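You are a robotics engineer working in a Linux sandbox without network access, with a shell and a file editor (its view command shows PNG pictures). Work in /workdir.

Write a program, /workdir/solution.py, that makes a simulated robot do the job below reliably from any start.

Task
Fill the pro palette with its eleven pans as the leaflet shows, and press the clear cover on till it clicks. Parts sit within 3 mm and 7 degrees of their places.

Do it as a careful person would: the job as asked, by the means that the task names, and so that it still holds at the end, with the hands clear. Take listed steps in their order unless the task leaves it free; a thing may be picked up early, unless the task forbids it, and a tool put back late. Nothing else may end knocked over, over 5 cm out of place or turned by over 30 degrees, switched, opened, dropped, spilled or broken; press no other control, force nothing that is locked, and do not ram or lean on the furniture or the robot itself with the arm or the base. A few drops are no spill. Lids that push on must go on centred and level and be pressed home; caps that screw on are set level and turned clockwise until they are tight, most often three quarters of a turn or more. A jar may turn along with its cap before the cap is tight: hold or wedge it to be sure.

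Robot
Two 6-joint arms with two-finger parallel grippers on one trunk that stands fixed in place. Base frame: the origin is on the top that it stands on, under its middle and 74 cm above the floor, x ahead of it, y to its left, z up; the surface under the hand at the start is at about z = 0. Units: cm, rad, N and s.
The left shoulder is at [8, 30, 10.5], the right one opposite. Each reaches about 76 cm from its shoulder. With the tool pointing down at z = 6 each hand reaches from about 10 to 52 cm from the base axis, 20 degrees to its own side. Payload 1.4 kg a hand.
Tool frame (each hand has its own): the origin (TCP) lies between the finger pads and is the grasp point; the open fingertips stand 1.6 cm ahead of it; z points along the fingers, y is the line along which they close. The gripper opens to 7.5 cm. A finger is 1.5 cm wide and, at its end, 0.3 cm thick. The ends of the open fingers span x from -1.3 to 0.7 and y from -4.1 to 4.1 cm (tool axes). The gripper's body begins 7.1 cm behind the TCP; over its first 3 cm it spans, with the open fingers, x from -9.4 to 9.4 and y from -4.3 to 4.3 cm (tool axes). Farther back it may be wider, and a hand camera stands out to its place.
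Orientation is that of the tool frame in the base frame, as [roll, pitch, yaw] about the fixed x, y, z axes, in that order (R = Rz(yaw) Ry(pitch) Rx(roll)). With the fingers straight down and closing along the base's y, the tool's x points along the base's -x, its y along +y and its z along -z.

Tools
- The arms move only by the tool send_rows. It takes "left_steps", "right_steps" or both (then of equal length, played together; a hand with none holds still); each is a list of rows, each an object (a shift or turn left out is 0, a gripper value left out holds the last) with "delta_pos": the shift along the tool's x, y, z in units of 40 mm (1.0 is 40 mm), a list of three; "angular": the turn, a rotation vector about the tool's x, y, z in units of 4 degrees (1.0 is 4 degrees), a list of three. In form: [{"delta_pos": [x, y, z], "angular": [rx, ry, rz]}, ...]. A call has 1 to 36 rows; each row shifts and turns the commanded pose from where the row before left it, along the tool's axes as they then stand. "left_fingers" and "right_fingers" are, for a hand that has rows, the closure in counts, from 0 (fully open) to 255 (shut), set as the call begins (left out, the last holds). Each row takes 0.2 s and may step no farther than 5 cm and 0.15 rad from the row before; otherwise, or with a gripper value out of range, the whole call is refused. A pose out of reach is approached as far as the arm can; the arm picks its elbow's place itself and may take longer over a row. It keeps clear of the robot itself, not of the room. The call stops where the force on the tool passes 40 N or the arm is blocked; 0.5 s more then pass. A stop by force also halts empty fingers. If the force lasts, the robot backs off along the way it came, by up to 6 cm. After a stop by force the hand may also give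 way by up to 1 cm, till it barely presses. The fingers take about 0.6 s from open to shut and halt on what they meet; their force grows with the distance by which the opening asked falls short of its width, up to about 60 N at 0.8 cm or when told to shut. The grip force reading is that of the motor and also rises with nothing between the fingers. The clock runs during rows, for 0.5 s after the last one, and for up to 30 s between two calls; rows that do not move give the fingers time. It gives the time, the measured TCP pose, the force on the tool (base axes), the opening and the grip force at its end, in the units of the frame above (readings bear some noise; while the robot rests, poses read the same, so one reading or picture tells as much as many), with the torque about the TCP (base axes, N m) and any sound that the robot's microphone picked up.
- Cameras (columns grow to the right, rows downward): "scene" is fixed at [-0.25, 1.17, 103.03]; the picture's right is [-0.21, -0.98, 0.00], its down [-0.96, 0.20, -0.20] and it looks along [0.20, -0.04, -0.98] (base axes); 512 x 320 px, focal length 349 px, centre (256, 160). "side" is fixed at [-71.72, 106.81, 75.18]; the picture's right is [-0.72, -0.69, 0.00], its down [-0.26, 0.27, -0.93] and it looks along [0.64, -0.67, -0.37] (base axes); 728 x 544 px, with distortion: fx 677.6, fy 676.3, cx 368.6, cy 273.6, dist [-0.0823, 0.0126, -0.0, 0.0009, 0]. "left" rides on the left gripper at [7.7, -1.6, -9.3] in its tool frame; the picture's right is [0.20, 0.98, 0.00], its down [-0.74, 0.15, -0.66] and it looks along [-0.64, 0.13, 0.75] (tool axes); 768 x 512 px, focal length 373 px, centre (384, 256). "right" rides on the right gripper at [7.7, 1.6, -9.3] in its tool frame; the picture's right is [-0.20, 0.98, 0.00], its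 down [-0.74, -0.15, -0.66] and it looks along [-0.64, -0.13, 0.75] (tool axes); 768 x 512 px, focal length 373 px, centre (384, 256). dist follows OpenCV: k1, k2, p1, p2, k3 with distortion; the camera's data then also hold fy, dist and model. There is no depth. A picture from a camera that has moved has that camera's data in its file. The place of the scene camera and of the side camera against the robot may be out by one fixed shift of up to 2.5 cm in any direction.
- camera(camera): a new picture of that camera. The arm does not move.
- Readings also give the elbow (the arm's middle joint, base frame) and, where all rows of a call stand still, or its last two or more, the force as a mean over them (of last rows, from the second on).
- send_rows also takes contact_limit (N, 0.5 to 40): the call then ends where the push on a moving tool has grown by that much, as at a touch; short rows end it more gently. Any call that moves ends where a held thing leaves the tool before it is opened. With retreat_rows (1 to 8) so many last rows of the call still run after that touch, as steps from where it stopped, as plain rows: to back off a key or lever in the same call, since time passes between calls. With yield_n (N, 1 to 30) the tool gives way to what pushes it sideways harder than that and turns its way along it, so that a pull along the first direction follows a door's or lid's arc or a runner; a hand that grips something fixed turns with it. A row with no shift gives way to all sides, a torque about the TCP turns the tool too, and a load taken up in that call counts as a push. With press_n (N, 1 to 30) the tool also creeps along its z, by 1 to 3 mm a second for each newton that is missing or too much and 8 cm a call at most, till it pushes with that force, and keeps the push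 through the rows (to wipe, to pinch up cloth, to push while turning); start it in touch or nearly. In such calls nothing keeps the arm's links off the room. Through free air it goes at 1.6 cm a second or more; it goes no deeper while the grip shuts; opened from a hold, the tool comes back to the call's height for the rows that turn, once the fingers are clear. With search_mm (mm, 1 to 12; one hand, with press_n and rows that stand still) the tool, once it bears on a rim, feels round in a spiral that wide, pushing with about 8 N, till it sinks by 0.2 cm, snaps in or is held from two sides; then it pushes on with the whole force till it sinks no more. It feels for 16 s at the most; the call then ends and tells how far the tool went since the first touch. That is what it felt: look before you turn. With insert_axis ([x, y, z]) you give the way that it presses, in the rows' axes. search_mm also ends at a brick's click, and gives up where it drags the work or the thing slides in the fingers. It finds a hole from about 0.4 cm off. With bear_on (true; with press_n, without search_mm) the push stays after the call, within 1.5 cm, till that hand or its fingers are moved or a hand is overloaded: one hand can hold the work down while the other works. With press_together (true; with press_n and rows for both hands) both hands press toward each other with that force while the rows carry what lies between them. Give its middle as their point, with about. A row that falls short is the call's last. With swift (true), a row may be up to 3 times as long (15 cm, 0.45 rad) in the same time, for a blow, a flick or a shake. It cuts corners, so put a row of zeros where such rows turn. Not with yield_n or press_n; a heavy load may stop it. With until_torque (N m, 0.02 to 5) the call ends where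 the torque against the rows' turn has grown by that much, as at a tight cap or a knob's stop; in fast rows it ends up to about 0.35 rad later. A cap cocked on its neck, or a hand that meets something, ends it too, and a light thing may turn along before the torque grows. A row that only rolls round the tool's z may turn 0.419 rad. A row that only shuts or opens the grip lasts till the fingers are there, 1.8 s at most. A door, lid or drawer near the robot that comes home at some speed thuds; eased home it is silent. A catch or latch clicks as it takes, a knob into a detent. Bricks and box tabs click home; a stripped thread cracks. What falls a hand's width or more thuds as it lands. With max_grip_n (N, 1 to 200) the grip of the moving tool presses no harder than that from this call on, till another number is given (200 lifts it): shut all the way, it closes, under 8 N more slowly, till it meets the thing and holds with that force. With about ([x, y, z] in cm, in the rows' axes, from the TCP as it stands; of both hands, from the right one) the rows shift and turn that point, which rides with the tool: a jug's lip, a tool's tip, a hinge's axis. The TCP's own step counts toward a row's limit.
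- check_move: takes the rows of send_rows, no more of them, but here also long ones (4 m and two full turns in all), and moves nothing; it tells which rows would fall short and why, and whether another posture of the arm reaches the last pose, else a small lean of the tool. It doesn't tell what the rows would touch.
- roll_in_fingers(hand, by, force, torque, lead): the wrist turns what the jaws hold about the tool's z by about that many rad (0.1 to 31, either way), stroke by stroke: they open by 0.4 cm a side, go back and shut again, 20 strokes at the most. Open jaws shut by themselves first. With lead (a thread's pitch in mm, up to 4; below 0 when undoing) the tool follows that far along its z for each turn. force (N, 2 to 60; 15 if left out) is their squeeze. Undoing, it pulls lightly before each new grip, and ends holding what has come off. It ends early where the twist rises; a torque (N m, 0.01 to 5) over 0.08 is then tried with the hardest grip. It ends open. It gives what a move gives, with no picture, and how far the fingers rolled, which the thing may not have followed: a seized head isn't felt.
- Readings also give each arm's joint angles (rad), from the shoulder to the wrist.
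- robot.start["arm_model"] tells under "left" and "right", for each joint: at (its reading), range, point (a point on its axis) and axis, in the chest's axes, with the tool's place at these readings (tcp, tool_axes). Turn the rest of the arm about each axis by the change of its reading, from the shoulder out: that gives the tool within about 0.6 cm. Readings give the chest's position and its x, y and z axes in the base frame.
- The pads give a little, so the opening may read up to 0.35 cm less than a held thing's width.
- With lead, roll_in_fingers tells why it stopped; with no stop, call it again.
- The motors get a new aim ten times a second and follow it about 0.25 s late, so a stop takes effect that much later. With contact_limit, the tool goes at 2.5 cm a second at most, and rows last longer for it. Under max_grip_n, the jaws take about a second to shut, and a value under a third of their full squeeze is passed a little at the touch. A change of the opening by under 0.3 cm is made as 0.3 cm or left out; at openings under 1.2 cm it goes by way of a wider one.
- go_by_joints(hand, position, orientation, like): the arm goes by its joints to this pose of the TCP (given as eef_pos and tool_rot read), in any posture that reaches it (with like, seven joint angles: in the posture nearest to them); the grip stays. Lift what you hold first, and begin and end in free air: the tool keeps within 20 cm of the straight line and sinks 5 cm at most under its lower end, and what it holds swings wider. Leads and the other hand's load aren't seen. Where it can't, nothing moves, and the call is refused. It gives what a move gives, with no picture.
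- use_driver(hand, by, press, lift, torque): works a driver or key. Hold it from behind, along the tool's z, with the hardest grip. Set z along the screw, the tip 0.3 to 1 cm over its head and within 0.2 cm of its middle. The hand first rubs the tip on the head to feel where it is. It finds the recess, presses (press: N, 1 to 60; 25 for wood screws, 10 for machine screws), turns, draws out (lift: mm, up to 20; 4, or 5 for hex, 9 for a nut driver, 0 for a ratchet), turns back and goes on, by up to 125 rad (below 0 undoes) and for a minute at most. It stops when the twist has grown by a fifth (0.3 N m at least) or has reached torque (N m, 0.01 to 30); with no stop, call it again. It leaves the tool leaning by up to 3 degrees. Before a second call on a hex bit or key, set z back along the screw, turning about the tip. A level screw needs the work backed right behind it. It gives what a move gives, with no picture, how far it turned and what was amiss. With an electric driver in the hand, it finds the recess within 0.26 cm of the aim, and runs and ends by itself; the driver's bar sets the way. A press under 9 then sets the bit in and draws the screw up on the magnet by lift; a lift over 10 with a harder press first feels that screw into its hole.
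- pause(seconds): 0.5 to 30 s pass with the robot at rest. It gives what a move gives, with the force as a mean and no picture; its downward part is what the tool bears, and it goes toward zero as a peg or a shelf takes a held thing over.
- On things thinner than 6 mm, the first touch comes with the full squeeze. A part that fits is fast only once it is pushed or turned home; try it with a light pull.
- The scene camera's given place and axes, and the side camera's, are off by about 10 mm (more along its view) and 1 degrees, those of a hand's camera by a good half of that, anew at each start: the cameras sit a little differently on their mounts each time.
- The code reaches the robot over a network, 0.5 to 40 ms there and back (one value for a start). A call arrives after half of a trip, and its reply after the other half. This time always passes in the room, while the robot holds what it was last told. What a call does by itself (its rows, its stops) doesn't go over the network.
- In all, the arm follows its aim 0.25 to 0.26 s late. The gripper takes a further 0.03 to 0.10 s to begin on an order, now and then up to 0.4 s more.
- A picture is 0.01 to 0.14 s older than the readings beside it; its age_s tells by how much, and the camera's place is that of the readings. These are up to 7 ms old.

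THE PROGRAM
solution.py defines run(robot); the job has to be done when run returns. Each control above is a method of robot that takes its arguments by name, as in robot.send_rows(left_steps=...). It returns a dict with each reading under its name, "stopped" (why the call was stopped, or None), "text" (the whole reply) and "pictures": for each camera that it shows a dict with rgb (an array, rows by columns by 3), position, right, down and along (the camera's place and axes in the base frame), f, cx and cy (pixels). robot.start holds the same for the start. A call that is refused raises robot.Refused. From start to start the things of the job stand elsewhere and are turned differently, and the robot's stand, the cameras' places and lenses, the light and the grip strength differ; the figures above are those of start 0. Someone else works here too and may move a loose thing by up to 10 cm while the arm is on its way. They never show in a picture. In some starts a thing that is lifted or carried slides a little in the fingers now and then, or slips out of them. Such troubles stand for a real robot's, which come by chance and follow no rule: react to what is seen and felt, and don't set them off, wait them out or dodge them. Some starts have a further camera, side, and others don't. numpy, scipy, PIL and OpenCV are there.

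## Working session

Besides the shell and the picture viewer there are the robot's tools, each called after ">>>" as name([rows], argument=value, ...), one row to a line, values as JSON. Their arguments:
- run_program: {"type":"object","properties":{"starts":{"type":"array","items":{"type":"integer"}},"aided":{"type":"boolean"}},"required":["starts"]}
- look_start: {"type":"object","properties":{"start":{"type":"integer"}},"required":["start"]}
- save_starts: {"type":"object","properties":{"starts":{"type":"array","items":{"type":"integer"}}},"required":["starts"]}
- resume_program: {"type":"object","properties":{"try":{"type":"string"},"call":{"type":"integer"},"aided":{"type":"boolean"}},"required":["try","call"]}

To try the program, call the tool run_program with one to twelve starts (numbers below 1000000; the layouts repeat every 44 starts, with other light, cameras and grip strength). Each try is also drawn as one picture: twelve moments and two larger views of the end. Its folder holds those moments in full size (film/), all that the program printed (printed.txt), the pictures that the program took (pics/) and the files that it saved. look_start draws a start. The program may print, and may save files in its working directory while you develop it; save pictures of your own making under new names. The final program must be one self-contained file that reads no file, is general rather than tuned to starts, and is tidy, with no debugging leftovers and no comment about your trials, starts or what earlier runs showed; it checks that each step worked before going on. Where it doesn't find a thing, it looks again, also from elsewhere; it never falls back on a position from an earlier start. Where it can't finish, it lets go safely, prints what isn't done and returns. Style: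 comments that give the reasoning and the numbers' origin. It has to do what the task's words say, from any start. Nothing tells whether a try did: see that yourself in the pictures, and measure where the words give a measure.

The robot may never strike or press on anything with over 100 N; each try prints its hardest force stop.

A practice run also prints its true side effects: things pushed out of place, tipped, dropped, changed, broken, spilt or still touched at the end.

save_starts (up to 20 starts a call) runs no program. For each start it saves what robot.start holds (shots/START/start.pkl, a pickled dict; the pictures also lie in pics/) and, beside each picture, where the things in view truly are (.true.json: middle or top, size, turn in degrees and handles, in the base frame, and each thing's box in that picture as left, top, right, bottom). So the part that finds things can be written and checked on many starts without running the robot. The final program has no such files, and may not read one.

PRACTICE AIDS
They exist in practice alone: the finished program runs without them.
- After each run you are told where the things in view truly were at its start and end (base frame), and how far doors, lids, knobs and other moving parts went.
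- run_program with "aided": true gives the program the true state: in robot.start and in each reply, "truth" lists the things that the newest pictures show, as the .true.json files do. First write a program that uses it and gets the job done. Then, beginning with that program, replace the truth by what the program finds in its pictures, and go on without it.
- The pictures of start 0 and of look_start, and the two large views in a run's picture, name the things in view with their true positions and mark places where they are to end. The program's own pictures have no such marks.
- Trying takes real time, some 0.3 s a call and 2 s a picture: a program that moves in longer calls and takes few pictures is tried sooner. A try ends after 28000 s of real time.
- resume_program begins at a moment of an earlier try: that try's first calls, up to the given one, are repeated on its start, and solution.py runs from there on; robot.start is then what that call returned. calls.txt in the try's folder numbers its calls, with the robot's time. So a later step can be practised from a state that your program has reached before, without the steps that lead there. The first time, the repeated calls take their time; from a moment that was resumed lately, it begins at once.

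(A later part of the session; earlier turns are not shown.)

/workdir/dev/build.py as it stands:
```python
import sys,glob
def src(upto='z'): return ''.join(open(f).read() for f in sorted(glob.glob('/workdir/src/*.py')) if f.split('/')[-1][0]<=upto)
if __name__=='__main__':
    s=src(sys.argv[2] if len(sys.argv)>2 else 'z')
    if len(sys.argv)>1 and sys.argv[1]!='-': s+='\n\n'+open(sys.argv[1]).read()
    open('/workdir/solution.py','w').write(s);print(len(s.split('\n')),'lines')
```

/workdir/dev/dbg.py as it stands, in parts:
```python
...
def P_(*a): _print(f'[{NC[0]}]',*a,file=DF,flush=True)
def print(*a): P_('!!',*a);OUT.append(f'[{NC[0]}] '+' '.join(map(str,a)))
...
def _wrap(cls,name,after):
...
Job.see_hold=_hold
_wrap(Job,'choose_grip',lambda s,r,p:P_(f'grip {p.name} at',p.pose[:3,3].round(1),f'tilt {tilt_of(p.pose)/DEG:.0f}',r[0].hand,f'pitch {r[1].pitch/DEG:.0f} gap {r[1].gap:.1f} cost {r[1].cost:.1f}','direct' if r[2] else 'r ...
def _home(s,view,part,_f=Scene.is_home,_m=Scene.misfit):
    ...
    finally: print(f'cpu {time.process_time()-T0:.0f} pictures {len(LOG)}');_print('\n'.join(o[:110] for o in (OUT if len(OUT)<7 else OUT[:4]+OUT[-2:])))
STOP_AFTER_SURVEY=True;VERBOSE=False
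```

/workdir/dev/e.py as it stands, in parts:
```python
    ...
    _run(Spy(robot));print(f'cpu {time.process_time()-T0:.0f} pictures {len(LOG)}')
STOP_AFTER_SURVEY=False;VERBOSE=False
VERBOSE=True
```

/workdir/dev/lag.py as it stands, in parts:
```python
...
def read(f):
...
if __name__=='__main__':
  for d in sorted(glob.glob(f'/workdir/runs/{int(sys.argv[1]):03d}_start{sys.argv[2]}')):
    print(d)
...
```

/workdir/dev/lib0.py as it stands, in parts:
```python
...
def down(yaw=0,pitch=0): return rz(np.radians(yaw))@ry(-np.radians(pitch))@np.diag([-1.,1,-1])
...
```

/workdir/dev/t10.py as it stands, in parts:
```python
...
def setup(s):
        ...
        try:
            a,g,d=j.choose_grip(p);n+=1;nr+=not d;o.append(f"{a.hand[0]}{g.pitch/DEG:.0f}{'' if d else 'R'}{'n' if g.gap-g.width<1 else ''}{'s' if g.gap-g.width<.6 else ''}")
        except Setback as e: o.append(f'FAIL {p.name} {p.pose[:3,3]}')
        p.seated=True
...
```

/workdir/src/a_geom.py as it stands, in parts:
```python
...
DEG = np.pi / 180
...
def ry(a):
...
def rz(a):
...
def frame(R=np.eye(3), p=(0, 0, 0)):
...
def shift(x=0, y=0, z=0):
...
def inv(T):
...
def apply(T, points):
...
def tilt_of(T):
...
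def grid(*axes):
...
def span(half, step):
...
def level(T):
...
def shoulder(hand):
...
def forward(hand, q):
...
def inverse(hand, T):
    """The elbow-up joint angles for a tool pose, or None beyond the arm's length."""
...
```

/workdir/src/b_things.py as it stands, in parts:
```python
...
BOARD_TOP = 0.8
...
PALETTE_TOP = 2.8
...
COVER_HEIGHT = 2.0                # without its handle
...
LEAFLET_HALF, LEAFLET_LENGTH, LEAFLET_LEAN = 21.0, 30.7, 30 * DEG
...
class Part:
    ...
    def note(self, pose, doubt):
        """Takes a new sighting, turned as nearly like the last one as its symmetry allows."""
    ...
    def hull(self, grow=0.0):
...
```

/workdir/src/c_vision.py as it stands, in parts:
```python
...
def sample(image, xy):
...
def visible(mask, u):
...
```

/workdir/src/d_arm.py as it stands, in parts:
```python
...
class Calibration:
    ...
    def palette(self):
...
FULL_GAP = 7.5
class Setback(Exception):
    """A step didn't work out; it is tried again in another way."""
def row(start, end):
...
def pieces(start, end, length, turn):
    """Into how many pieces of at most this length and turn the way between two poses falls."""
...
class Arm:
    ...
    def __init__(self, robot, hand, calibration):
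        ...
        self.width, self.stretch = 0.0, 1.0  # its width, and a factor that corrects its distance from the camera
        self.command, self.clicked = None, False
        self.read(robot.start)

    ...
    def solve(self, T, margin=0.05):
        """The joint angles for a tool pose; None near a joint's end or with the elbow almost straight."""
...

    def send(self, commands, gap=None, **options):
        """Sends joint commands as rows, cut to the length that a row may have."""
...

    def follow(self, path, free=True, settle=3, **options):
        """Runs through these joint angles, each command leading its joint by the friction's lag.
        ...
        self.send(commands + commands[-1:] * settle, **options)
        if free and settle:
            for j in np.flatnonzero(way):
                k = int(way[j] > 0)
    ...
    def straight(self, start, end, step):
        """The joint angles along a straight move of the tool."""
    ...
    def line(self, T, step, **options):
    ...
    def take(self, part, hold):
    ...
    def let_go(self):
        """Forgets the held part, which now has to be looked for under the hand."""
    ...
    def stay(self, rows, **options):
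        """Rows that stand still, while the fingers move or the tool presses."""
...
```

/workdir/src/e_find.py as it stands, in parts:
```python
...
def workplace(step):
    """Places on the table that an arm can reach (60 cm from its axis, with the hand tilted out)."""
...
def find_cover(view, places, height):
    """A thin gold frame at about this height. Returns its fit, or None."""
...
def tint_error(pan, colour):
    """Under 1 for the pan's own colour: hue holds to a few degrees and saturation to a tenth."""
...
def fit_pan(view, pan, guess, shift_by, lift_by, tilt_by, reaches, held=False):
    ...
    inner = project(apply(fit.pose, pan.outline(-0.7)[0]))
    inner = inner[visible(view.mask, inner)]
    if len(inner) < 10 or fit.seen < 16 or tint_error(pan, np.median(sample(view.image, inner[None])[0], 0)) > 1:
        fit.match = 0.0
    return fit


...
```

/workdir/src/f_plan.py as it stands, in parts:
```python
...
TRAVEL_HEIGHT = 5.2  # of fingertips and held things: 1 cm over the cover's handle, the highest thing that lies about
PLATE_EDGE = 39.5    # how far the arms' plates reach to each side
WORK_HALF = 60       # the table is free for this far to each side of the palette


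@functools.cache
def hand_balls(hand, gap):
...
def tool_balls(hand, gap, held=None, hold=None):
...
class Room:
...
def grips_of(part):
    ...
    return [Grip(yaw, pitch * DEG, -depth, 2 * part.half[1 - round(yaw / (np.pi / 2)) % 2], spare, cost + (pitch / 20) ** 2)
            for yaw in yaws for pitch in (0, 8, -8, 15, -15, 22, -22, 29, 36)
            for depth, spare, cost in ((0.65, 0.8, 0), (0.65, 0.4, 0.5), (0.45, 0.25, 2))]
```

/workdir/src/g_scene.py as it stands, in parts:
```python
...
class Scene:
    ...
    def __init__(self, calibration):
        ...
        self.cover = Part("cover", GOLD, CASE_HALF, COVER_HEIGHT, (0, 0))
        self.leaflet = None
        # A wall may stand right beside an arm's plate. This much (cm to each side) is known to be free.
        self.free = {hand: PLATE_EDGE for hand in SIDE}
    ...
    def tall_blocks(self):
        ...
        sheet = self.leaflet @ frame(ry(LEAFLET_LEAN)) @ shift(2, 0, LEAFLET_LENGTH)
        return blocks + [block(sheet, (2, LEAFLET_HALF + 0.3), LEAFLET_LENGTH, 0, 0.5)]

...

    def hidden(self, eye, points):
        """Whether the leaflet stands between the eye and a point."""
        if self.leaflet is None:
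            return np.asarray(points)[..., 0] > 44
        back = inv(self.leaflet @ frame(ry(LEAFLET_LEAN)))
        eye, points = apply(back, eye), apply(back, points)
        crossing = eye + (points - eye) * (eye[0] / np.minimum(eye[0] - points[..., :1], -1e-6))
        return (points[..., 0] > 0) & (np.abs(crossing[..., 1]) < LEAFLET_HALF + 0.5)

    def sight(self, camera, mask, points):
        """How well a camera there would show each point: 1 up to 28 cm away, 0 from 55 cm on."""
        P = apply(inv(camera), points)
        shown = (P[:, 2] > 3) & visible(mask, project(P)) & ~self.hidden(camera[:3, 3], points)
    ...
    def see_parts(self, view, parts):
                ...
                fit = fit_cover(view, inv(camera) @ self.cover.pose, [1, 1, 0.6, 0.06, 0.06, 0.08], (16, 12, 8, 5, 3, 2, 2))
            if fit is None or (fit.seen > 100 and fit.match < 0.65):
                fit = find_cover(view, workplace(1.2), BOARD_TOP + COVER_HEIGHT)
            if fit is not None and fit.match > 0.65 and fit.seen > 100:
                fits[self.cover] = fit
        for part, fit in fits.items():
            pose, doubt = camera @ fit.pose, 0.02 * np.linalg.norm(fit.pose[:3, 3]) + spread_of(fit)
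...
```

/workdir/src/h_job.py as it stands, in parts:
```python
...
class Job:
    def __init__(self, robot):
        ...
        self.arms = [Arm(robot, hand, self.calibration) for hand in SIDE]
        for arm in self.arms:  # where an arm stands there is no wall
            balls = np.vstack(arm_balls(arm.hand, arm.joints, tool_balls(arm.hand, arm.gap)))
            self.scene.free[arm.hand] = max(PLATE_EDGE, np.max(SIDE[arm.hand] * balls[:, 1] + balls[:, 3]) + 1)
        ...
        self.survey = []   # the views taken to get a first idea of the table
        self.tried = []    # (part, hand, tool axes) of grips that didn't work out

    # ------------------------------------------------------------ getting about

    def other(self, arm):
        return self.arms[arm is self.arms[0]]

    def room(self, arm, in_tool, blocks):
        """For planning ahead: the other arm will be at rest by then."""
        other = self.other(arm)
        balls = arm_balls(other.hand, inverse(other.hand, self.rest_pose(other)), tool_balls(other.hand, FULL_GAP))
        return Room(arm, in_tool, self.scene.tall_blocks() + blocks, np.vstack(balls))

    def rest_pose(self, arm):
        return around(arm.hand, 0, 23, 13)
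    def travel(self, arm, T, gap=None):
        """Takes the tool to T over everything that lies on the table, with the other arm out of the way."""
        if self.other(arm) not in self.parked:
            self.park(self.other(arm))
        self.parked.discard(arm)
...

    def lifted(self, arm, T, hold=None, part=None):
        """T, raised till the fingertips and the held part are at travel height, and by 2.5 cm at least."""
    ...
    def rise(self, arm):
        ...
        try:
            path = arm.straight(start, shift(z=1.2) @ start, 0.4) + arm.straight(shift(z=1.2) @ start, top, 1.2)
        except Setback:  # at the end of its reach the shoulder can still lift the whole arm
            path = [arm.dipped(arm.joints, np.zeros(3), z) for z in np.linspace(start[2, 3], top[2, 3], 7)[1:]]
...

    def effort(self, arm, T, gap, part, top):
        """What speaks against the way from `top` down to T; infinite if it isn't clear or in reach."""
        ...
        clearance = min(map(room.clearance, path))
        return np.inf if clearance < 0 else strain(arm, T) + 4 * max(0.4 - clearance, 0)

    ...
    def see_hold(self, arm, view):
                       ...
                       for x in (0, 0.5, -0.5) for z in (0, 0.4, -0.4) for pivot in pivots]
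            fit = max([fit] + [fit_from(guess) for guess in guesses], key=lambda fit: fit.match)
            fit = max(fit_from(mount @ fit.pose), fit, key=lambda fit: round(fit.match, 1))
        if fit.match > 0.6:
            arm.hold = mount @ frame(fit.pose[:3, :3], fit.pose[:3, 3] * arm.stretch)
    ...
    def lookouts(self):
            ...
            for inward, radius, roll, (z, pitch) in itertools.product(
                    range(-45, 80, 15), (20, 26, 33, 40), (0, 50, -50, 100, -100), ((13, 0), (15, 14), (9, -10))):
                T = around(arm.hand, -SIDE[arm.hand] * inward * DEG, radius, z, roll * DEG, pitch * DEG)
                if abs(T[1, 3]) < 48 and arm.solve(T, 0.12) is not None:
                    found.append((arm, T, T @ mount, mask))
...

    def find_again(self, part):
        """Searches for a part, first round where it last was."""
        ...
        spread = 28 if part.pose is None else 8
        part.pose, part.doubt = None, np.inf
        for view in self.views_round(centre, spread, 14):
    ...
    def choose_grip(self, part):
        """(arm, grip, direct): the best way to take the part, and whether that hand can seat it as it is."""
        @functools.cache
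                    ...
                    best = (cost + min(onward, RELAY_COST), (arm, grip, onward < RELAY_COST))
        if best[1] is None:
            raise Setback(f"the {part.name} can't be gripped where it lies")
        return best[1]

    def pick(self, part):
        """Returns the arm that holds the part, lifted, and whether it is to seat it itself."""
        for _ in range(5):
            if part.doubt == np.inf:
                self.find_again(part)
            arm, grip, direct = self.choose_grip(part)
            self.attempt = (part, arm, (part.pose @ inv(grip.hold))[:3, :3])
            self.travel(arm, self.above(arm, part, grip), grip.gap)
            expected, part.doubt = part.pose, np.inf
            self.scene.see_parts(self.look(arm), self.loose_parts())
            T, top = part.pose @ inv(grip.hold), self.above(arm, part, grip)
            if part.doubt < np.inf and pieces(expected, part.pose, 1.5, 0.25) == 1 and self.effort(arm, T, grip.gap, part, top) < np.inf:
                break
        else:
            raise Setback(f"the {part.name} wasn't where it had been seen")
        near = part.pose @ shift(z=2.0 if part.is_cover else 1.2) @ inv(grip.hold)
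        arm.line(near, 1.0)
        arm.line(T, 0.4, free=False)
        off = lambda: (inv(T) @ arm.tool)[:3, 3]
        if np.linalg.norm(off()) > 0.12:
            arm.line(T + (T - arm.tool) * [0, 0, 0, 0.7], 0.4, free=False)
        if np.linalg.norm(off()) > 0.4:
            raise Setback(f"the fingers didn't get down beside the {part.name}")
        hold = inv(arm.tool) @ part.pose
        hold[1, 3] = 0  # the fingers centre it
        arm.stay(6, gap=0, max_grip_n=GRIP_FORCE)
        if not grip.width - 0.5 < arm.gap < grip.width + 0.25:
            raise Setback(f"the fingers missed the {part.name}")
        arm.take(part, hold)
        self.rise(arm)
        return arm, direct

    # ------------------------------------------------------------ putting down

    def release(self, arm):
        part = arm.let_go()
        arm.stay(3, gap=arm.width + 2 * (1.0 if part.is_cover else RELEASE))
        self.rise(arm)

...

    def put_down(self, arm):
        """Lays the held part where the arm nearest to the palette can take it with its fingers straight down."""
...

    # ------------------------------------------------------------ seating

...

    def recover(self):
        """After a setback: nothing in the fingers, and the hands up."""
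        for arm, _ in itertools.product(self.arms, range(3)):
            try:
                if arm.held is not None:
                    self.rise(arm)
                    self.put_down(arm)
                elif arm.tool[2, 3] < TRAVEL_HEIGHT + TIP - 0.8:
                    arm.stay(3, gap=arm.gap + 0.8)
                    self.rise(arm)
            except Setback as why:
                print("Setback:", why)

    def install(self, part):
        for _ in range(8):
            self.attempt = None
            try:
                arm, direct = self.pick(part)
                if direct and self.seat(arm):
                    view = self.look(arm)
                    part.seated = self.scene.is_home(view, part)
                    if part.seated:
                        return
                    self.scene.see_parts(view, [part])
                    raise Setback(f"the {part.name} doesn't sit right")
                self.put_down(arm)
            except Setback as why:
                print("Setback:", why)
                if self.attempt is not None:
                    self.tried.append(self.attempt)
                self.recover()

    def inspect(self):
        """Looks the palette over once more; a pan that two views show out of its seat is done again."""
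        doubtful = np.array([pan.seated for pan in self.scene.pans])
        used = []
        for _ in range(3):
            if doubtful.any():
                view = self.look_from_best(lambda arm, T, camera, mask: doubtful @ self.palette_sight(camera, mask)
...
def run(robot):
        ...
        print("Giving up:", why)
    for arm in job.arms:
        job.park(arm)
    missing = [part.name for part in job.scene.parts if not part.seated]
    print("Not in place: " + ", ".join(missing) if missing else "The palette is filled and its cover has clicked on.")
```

```bash
cd /workdir && cat > dev/ed.py <<'E'
def sub(f,a,b):
    f='/workdir/'+(f if '/' in f else 'src/'+{'a':'a_geom','b':'b_things','c':'c_vision','d':'d_arm','e':'e_find','f':'f_plan','g':'g_scene','h':'h_job'}[f]+'.py')
    s=open(f).read();assert s.count(a)==1,(f,a,s.count(a));open(f,'w').write(s.replace(a,b))
def between(f,a,b,new):
    f='/workdir/'+(f if '/' in f else 'src/'+{'a':'a_geom','b':'b_things','c':'c_vision','d':'d_arm','e':'e_find','f':'f_plan','g':'g_scene','h':'h_job'}[f]+'.py')
    s=open(f).read();assert s.count(a)==1,(f,a,s.count(a));i=s.index(a);k=s.index(b,i) if b else len(s);open(f,'w').write(s[:i]+new+s[k:])
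E
cd dev; python - <<'E'
from ed import *
# ---- arm
sub('d','''        self.command, self.clicked = None, False
''','''        self.command, self.clicked, self.partner = None, False, None
''')
between('d','    def send(self','    def follow(','''    def cut(self, a, b):
        """The way between two joint commands in pieces that a row may have (5 cm, 0.15 rad)."""
        if pieces(forward(self.hand, a), forward(self.hand, b), 4.8, 0.14) == 1:
            return [b]
        return self.cut(a, (a + b) / 2) + self.cut((a + b) / 2, b)

    def send(self, commands, gap=None, **options):
        """Sends joint commands as rows."""
        h, path = self.hand, [self.command]
        if gap is not None:
            options[h + "_fingers"] = int(np.clip(round(255 * (1 - gap / FULL_GAP)), 0, 255))
        for command in commands:
            path += self.cut(path[-1], command)
        for first in range(0, len(path) - 1, 36):
            poses = [forward(h, q) for q in path[first:first + 37]]
            try:
                reply = self.robot.send_rows(**{h + "_steps": [row(a, b) for a, b in zip(poses, poses[1:])]}, **options)
            except self.robot.Refused as why:
                raise Setback(f"a move of the {h} arm was refused: {why}")
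            self.read(reply)
            trouble = reply["stopped"] or ("out of reach" in self.text and "a row was out of reach")
            if "commanded pose is now the measured one" in self.text:  # that goes for both arms
                self.partner.read(reply)
                self.command, self.partner.command = self.q.copy(), None
            elif trouble or "press_n" in options:
                self.command = None
            else:
                self.command = path[first + len(poses) - 1]
            if self.held is not None and self.gap < self.width - 0.6:
                raise Setback(f"the {self.let_go().name} slipped out")
            if trouble and "press_n" not in options:
                raise Setback(f"the {h} arm stopped: {trouble}")

''')
sub('d','''        if free and settle:
            for j''','''        if free and np.abs(command - self.q).max() > 0.045:
            self.command = None  # twice what friction explains: the command isn't what it was thought to be
        elif free:
            for j''')
# ---- find
sub('e','''    inner = inner[visible(view.mask, inner)]
    if len(inner) < 10 or fit.seen < 16 or tint_error(pan, np.median(sample(view.image, inner[None])[0], 0)) > 1:
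        fit.match = 0.0
    return fit
''','''    colours = sample(view.image, inner[None])[0][visible(view.mask, inner)]
    lit = colours[np.argsort(-colours.sum(1))[:len(colours) // (3 if held else 1)]]  # the fingers' shade drains the colour
    if len(colours) < 10 or fit.seen < 16 or tint_error(pan, np.median(lit, 0)) > 1:
        fit.match = 0.0
    return fit
''')
# ---- plan
sub('f','22, -22, 29, 36)','22, -22, 29, 36, 43)')
sub('f','WORK_HALF = 60 ','WORK_HALF = 58 ')
# ---- scene
between('g','    def hidden(self','    def sight(','''    def hidden(self, eye, points):
        """Whether the leaflet stands between the eye and a point, or the point is off the work table."""
        points = np.asarray(points)
        off_table = self.has_palette and np.abs(points[..., 1] - self.calibration.palette[1, 3]) > WORK_HALF - 5
        if self.leaflet is None:
            return off_table | (points[..., 0] > 44)
        back = inv(self.leaflet @ frame(ry(LEAFLET_LEAN)))
        eye, points = apply(back, eye), apply(back, points)
        crossing = eye + (points - eye) * (eye[0] / np.minimum(eye[0] - points[..., :1], -1e-6))
        return off_table | (points[..., 0] > 0) & (np.abs(crossing[..., 1]) < LEAFLET_HALF + 0.5)

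''')
sub('g','''        self.leaflet = None
        # A wall''','''        self.leaflet, self.leaflet_margin = None, LEAFLET_MARGIN
        # A wall''')
sub('g','block(sheet, (2, LEAFLET_HALF + 0.3), LEAFLET_LENGTH, 0, 0.5)','block(sheet, (2, LEAFLET_HALF), LEAFLET_LENGTH, 0, self.leaflet_margin)')
sub('f','''side of the palette

''','''side of the palette
LEAFLET_MARGIN = 0.7  # its place is known to about that

''')
sub('g','''            if fit is None or (fit.seen > 100 and fit.match < 0.65):
                fit = find_cover(view, workplace(1.2), BOARD_TOP + COVER_HEIGHT)
''','''            if fit is None or (fit.seen > 100 and fit.match < 0.65):
                fit = find_cover(view, workplace(1.2), BOARD_TOP + COVER_HEIGHT)
            if fit is None:  # it may have fallen onto the palette
                fit = find_cover(view, self.calibration.palette[:2, 3] + grid(span(13, 1.2), span(17, 1.2)), PALETTE_TOP + COVER_HEIGHT)
''')
# ---- job
sub('h','''        for arm in self.arms:  # where an arm stands there is no wall
            balls''','''        for arm, partner in zip(self.arms, self.arms[::-1]):
            arm.partner = partner
            # Where an arm stands there is no wall.
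            balls''')
between('h','    def other(self','    def rest_pose','''    def room(self, arm, in_tool, blocks):
        """For planning ahead: the other arm will be at rest by then."""
        other = arm.partner
        balls = arm_balls(other.hand, inverse(other.hand, self.rest_pose(other)), tool_balls(other.hand, FULL_GAP))
        return Room(arm, in_tool, self.scene.tall_blocks() + blocks, np.vstack(balls))

''')
sub('h','''        if self.other(arm) not in self.parked:
            self.park(self.other(arm))''','''        if arm.partner not in self.parked:
            self.park(arm.partner)''')
sub('h','other = self.other(arm)','other = arm.partner')
sub('h','''        self.tried = []    # (part, hand, tool axes) of grips that didn't work out
''','''        self.tried = []    # (part, arm, tool axes) of grips that didn't work out
        self.attempt = None  # and of the one under way
''')
between('h','    def lifted(self','        try:\n            path = arm.straight(start','''    def lowest(self, arm, T, hold=None, part=None):
        """The height of the fingertips or of the held part's lowest point, with the tool at T."""
        balls = tool_balls(arm.hand, 3, part, hold)
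        return (apply(T, balls[:, :3])[:, 2] - balls[:, 3]).min()

    def lifted(self, arm, T, hold=None, part=None):
        """T, raised till the fingertips and the held part are at travel height, and by 2.5 cm at least."""
        return shift(z=max(TRAVEL_HEIGHT + 0.1 - self.lowest(arm, T, hold, part), 2.5)) @ T

    def rise(self, arm):
        """Straight up out of the work, first slowly."""
        start = arm.tool
        top = self.lifted(arm, start, arm.hold, arm.held)
''')
sub('h','''    def effort(self, arm, T, gap, part, top):''','''    def effort(self, arm, T, gap, part, top, tolerance=0.0):''')
sub('h','return np.inf if clearance < 0 else strain','return np.inf if clearance < -tolerance else strain')
sub('h','''            fit = max([fit] + [fit_from(guess) for guess in guesses], key=lambda fit: fit.match)
            fit = max(fit_from(mount @ fit.pose), fit, key=lambda fit: round(fit.match, 1))
''','''            other = fit_from(mount @ max(map(fit_from, guesses), key=lambda fit: fit.match).pose)
            between_pads = abs((mount @ other.pose)[1, 3]) < 0.2 and abs((mount @ other.pose)[1, 2]) < 0.1
            if between_pads and other.match > max(0.75, fit.match + 0.08):
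                fit = other
''')
sub('h','range(-45, 80, 15)','range(-75, 80, 15)')
sub('h','if abs(T[1, 3]) < 48 and arm.solve(T, 0.12) is not None:','if arm.solve(T, 0.12) is not None:')
between('h','''        if best[1] is None:
            raise Setback(f"the {part.name} can't''','        hold = inv(arm.tool) @ part.pose','''        return best[1]

    def make_room(self, part):
        """No grip is clear. Its place may be known too roughly, or a neighbour or the leaflet is too near."""
        self.find_again(part, closely=True)
        if self.choose_grip(part) is not None:
            return
        self.scene.leaflet_margin = 0.0  # the arm's balls still leave a few millimetres
        if self.choose_grip(part) is not None:
            return
        apart = lambda other: distances(part.hull(), blocks_of(other)).min()
        for other in sorted((other for other in self.loose_parts() if other is not part and other.pose is not None), key=apart):
            if apart(other) < 6 and self.choose_grip(other) is not None:
                return self.put_down(self.pick(other)[0])
        raise Setback(f"the {part.name} can't be gripped where it lies")

    def pick(self, part):
        """Returns the arm that holds the part, lifted, and whether it is to seat it itself."""
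        for _ in range(6):
            if part.doubt == np.inf:
                self.find_again(part)
            choice = self.choose_grip(part)
            if choice is None:
                self.make_room(part)
                continue
            arm, grip, direct = choice
            self.attempt = (part, arm, (part.pose @ inv(grip.hold))[:3, :3])
            self.travel(arm, self.above(arm, part, grip), grip.gap)
            expected, part.doubt = part.pose, np.inf
            self.scene.see_parts(self.look(arm), self.loose_parts())
            T, top = part.pose @ inv(grip.hold), self.above(arm, part, grip)
            if part.doubt < np.inf and pieces(expected, part.pose, 1.5, 0.25) == 1 and self.effort(arm, T, grip.gap, part, top, 0.06) < np.inf:
                break
        else:
            raise Setback(f"no way to grip the {part.name} was found")
        off = lambda T: np.linalg.norm((arm.tool - T)[:3, 3])
        near = part.pose @ shift(z=2.0 if part.is_cover else 1.2) @ inv(grip.hold)
        for _ in range(3):  # just over it, till the fingers are sure to pass its sides
            arm.line(near, 1.0)
            if off(near) < 0.08 + (grip.gap - grip.width) / 8:
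                break
        arm.line(T, 0.4, free=False)
        if 0.12 < off(T) < 0.5:
            arm.line(T + (T - arm.tool) * [0, 0, 0, 0.7], 0.4, free=False)
        if off(T) > 0.4:
            raise Setback(f"the fingers didn't get down beside the {part.name}")
''')
sub('h','''"""(arm, grip, direct): the best way to take the part, and whether that hand can seat it as it is."""''','''"""(arm, grip, direct): the best way to take the part, and whether that hand can seat it as it is; or None."""''')
between('h','    def find_again(self','        part.pose, part.doubt = None','''    def find_again(self, part, closely=False):
        """Searches for a part, first round where it last was."""
        centre = (self.calibration.palette if part.pose is None else part.pose)[:3, 3]
        spread = 28 if part.pose is None else 2 if closely else 8
''')
between('h','    def put_down(self','    # ------------------------------------------------------------ seating','''    def layings(self, arm, spot):
        """Tool poses that lay the held part on this spot: flat, or else so little tilted that it will tip flat."""
        pitch = np.arcsin(np.clip(arm.hold[0, 2], -1, 1))
        for lean in (0, np.clip(pitch / 2, -0.35, 0.35), np.clip(pitch, -0.7, 0.7)):
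            hold = frame(ry(lean) @ arm.hold[:3, :3], arm.hold[:3, 3])
            T = min((frame(rz(yaw), spot) @ inv(hold) for yaw in np.arange(12) * np.pi / 6), key=lambda T: strain(arm, T))
            yield shift(z=spot[2] - arm.held.height - self.lowest(arm, T, arm.hold, arm.held)) @ T, abs(lean)

    def put_down(self, arm):
        """Lays the held part where the arm nearest to the palette can take it with its fingers straight down."""
        part, seat = arm.held, self.scene.seat_of(arm.held)
        near = min(self.arms, key=lambda arm: radius_of(arm.hand, seat))
        for _ in range(3):
            spots, room = self.free_spots(part)
            reach = lambda arm: np.linalg.norm(spots[:, :2] - shoulder(arm.hand)[:2], axis=1)
            cost = (2 * (np.maximum(np.abs(reach(near) - 30) - 6, 0) / 6) ** 2 + (np.maximum(reach(arm) - 38, 0) / 6) ** 2
                    + np.linalg.norm(spots - seat[:3, 3], axis=1) / 20 + np.maximum(3 - room, 0))
            best = (np.inf, None, None)
            for i in np.argsort(cost)[:150]:
                if cost[i] >= best[0] - 1.5:
                    break
                for T, lean in self.layings(arm, spots[i]):
                    total = cost[i] + 20 * lean + 0.3 * self.effort(
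                        arm, T, arm.width + 2 * RELEASE + 0.6, part, self.lifted(arm, T, arm.hold, part))
                    best = min(best, (total, spots[i], T), key=lambda option: option[0])
                    if total < np.inf:
                        break
            _, spot, T = best
            if T is None:
                raise Setback(f"there is no room to put the {part.name} down")
            pose = T @ arm.hold
            self.travel(arm, self.lifted(arm, T, arm.hold, part))
            self.scene.see_parts(self.look(arm), self.loose_parts())
            if pieces(pose, T @ arm.hold, 0.6, 0.12) == 1 and (np.linalg.norm(self.free_spots(part)[0] - spot, axis=1) < 1.2).any():
                break
        T = shift(z=spot[2] - part.height - self.lowest(arm, T, arm.hold, part)) @ T
        arm.line(shift(z=0.8) @ T, 1.0)
        arm.line(shift(z=-0.25) @ T, 0.3, free=False)  # a little past it, to be sure of the touch
        self.release(arm)
        part.note(level(shift(z=spot[2] - part.pose[2, 3]) @ part.pose), 1.0)

''')
between('h','    def recover(self','    def inspect(','''    def recover(self):
        """After a setback: nothing in the fingers, and the hands up."""
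        for arm in self.arms:
            for _ in range(4):
                try:
                    if self.lowest(arm, arm.tool, arm.hold, arm.held) < TRAVEL_HEIGHT - 0.5:
                        if arm.held is None:
                            arm.stay(3, gap=arm.gap + 0.8)
                        self.rise(arm)
                    if arm.held is not None:
                        self.look(arm)
                        self.put_down(arm)
                    break
                except Setback as why:
                    print("Setback:", why)

    def install(self, part):
        for _ in range(8):
            self.attempt, self.scene.leaflet_margin = None, LEAFLET_MARGIN
            if any(arm.held is not None for arm in self.arms):
                raise Setback("a part can't be put down")
            try:
                arm, direct = self.pick(part)
                if direct and self.seat(arm):
                    view = self.look(arm)
                    part.seated = self.scene.is_home(view, part)
                    if part.seated:
                        return
                    self.scene.see_parts(view, [part])
                    raise Setback(f"the {part.name} doesn't sit right")
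                self.put_down(arm)
            except Setback as why:
                print("Setback:", why)
                if self.attempt is not None:
                    self.tried.append(self.attempt)
                self.recover()

''')
sub('h','''    for arm in job.arms:
        job.park(arm)
''','''        job.recover()
    for arm in job.arms:
        try:
            job.park(arm)
        except Setback as why:
            print("Not at rest:", why)
''')
sub('dev/dbg.py',"STOP_AFTER_SURVEY=True","STOP_AFTER_SURVEY=False")
sub('dev/dbg.py',"_wrap(Job,'choose_grip',lambda s,r,p:P_(f'grip","_wrap(Job,'choose_grip',lambda s,r,p:P_('no grip',p.name,p.pose[:3,3]) if r is None else P_(f'grip")
E
cat > t13.py <<'E'
from t10 import *
j=setup(18);a=j.arms[1];p=j.scene.pans[1]
for pitch in (0,20,45,-40,70):
    g=Grip(0,pitch*DEG,-.65,2.8,.8,0);a.gap=2.67;a.take(p,g.hold)
    print(pitch,[(round(tilt_of(T@a.hold)/DEG),round(np.arccos(-T[2,2])/DEG),round(j.lowest(a,T,a.hold,p),2)) for T,l in j.layings(a,np.array([30,-5,2.2]))])
E
python t13.py
```

```text
0 [(0, 0, np.float64(0.8)), (0, 0, np.float64(0.8)), (0, 0, np.float64(0.8))]
20 [(0, 20, np.float64(0.8)), (10, 10, np.float64(0.8)), (20, 0, np.float64(0.8))]
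45 [(0, 45, np.float64(0.8)), (20, 25, np.float64(0.8)), (40, 5, np.float64(0.8))]
-40 [(0, 40, np.float64(0.8)), (20, 20, np.float64(0.8)), (40, 0, np.float64(0.8))]
70 [(0, 70, np.float64(0.8)), (20, 50, np.float64(0.8)), (40, 30, np.float64(0.8))]
```

```bash
cd /workdir/dev; grep -c "def layings\|def make_room\|def lowest" ../src/h_job.py; grep -n "self.other(" ../src/*.py; python build.py dbg.py; python -m pyflakes ../solution.py 2>/dev/null | head; python - <<'E'
import ast;ast.parse(open('/workdir/solution.py').read());print('ok')
E
sed -i 's/a,g,d=j.choose_grip(p);/a,g,d=j.choose_grip(p) or 1\/0;/; s/except Setback as e/except ZeroDivisionError/' t10.py; timeout 100 python t10.py 40 42
```

```text
3
1873 lines
ok
40 [26.6 -5.5] r0n r8 l0 r0 r0 l0 l0 l0 r0 l0 l0 r0 4.1
41 [ 26.6 -10.5] r0 r0 l0 l0R r0 r0 l0 l0 l36R l15R l0R r0 3.5
24 4
```

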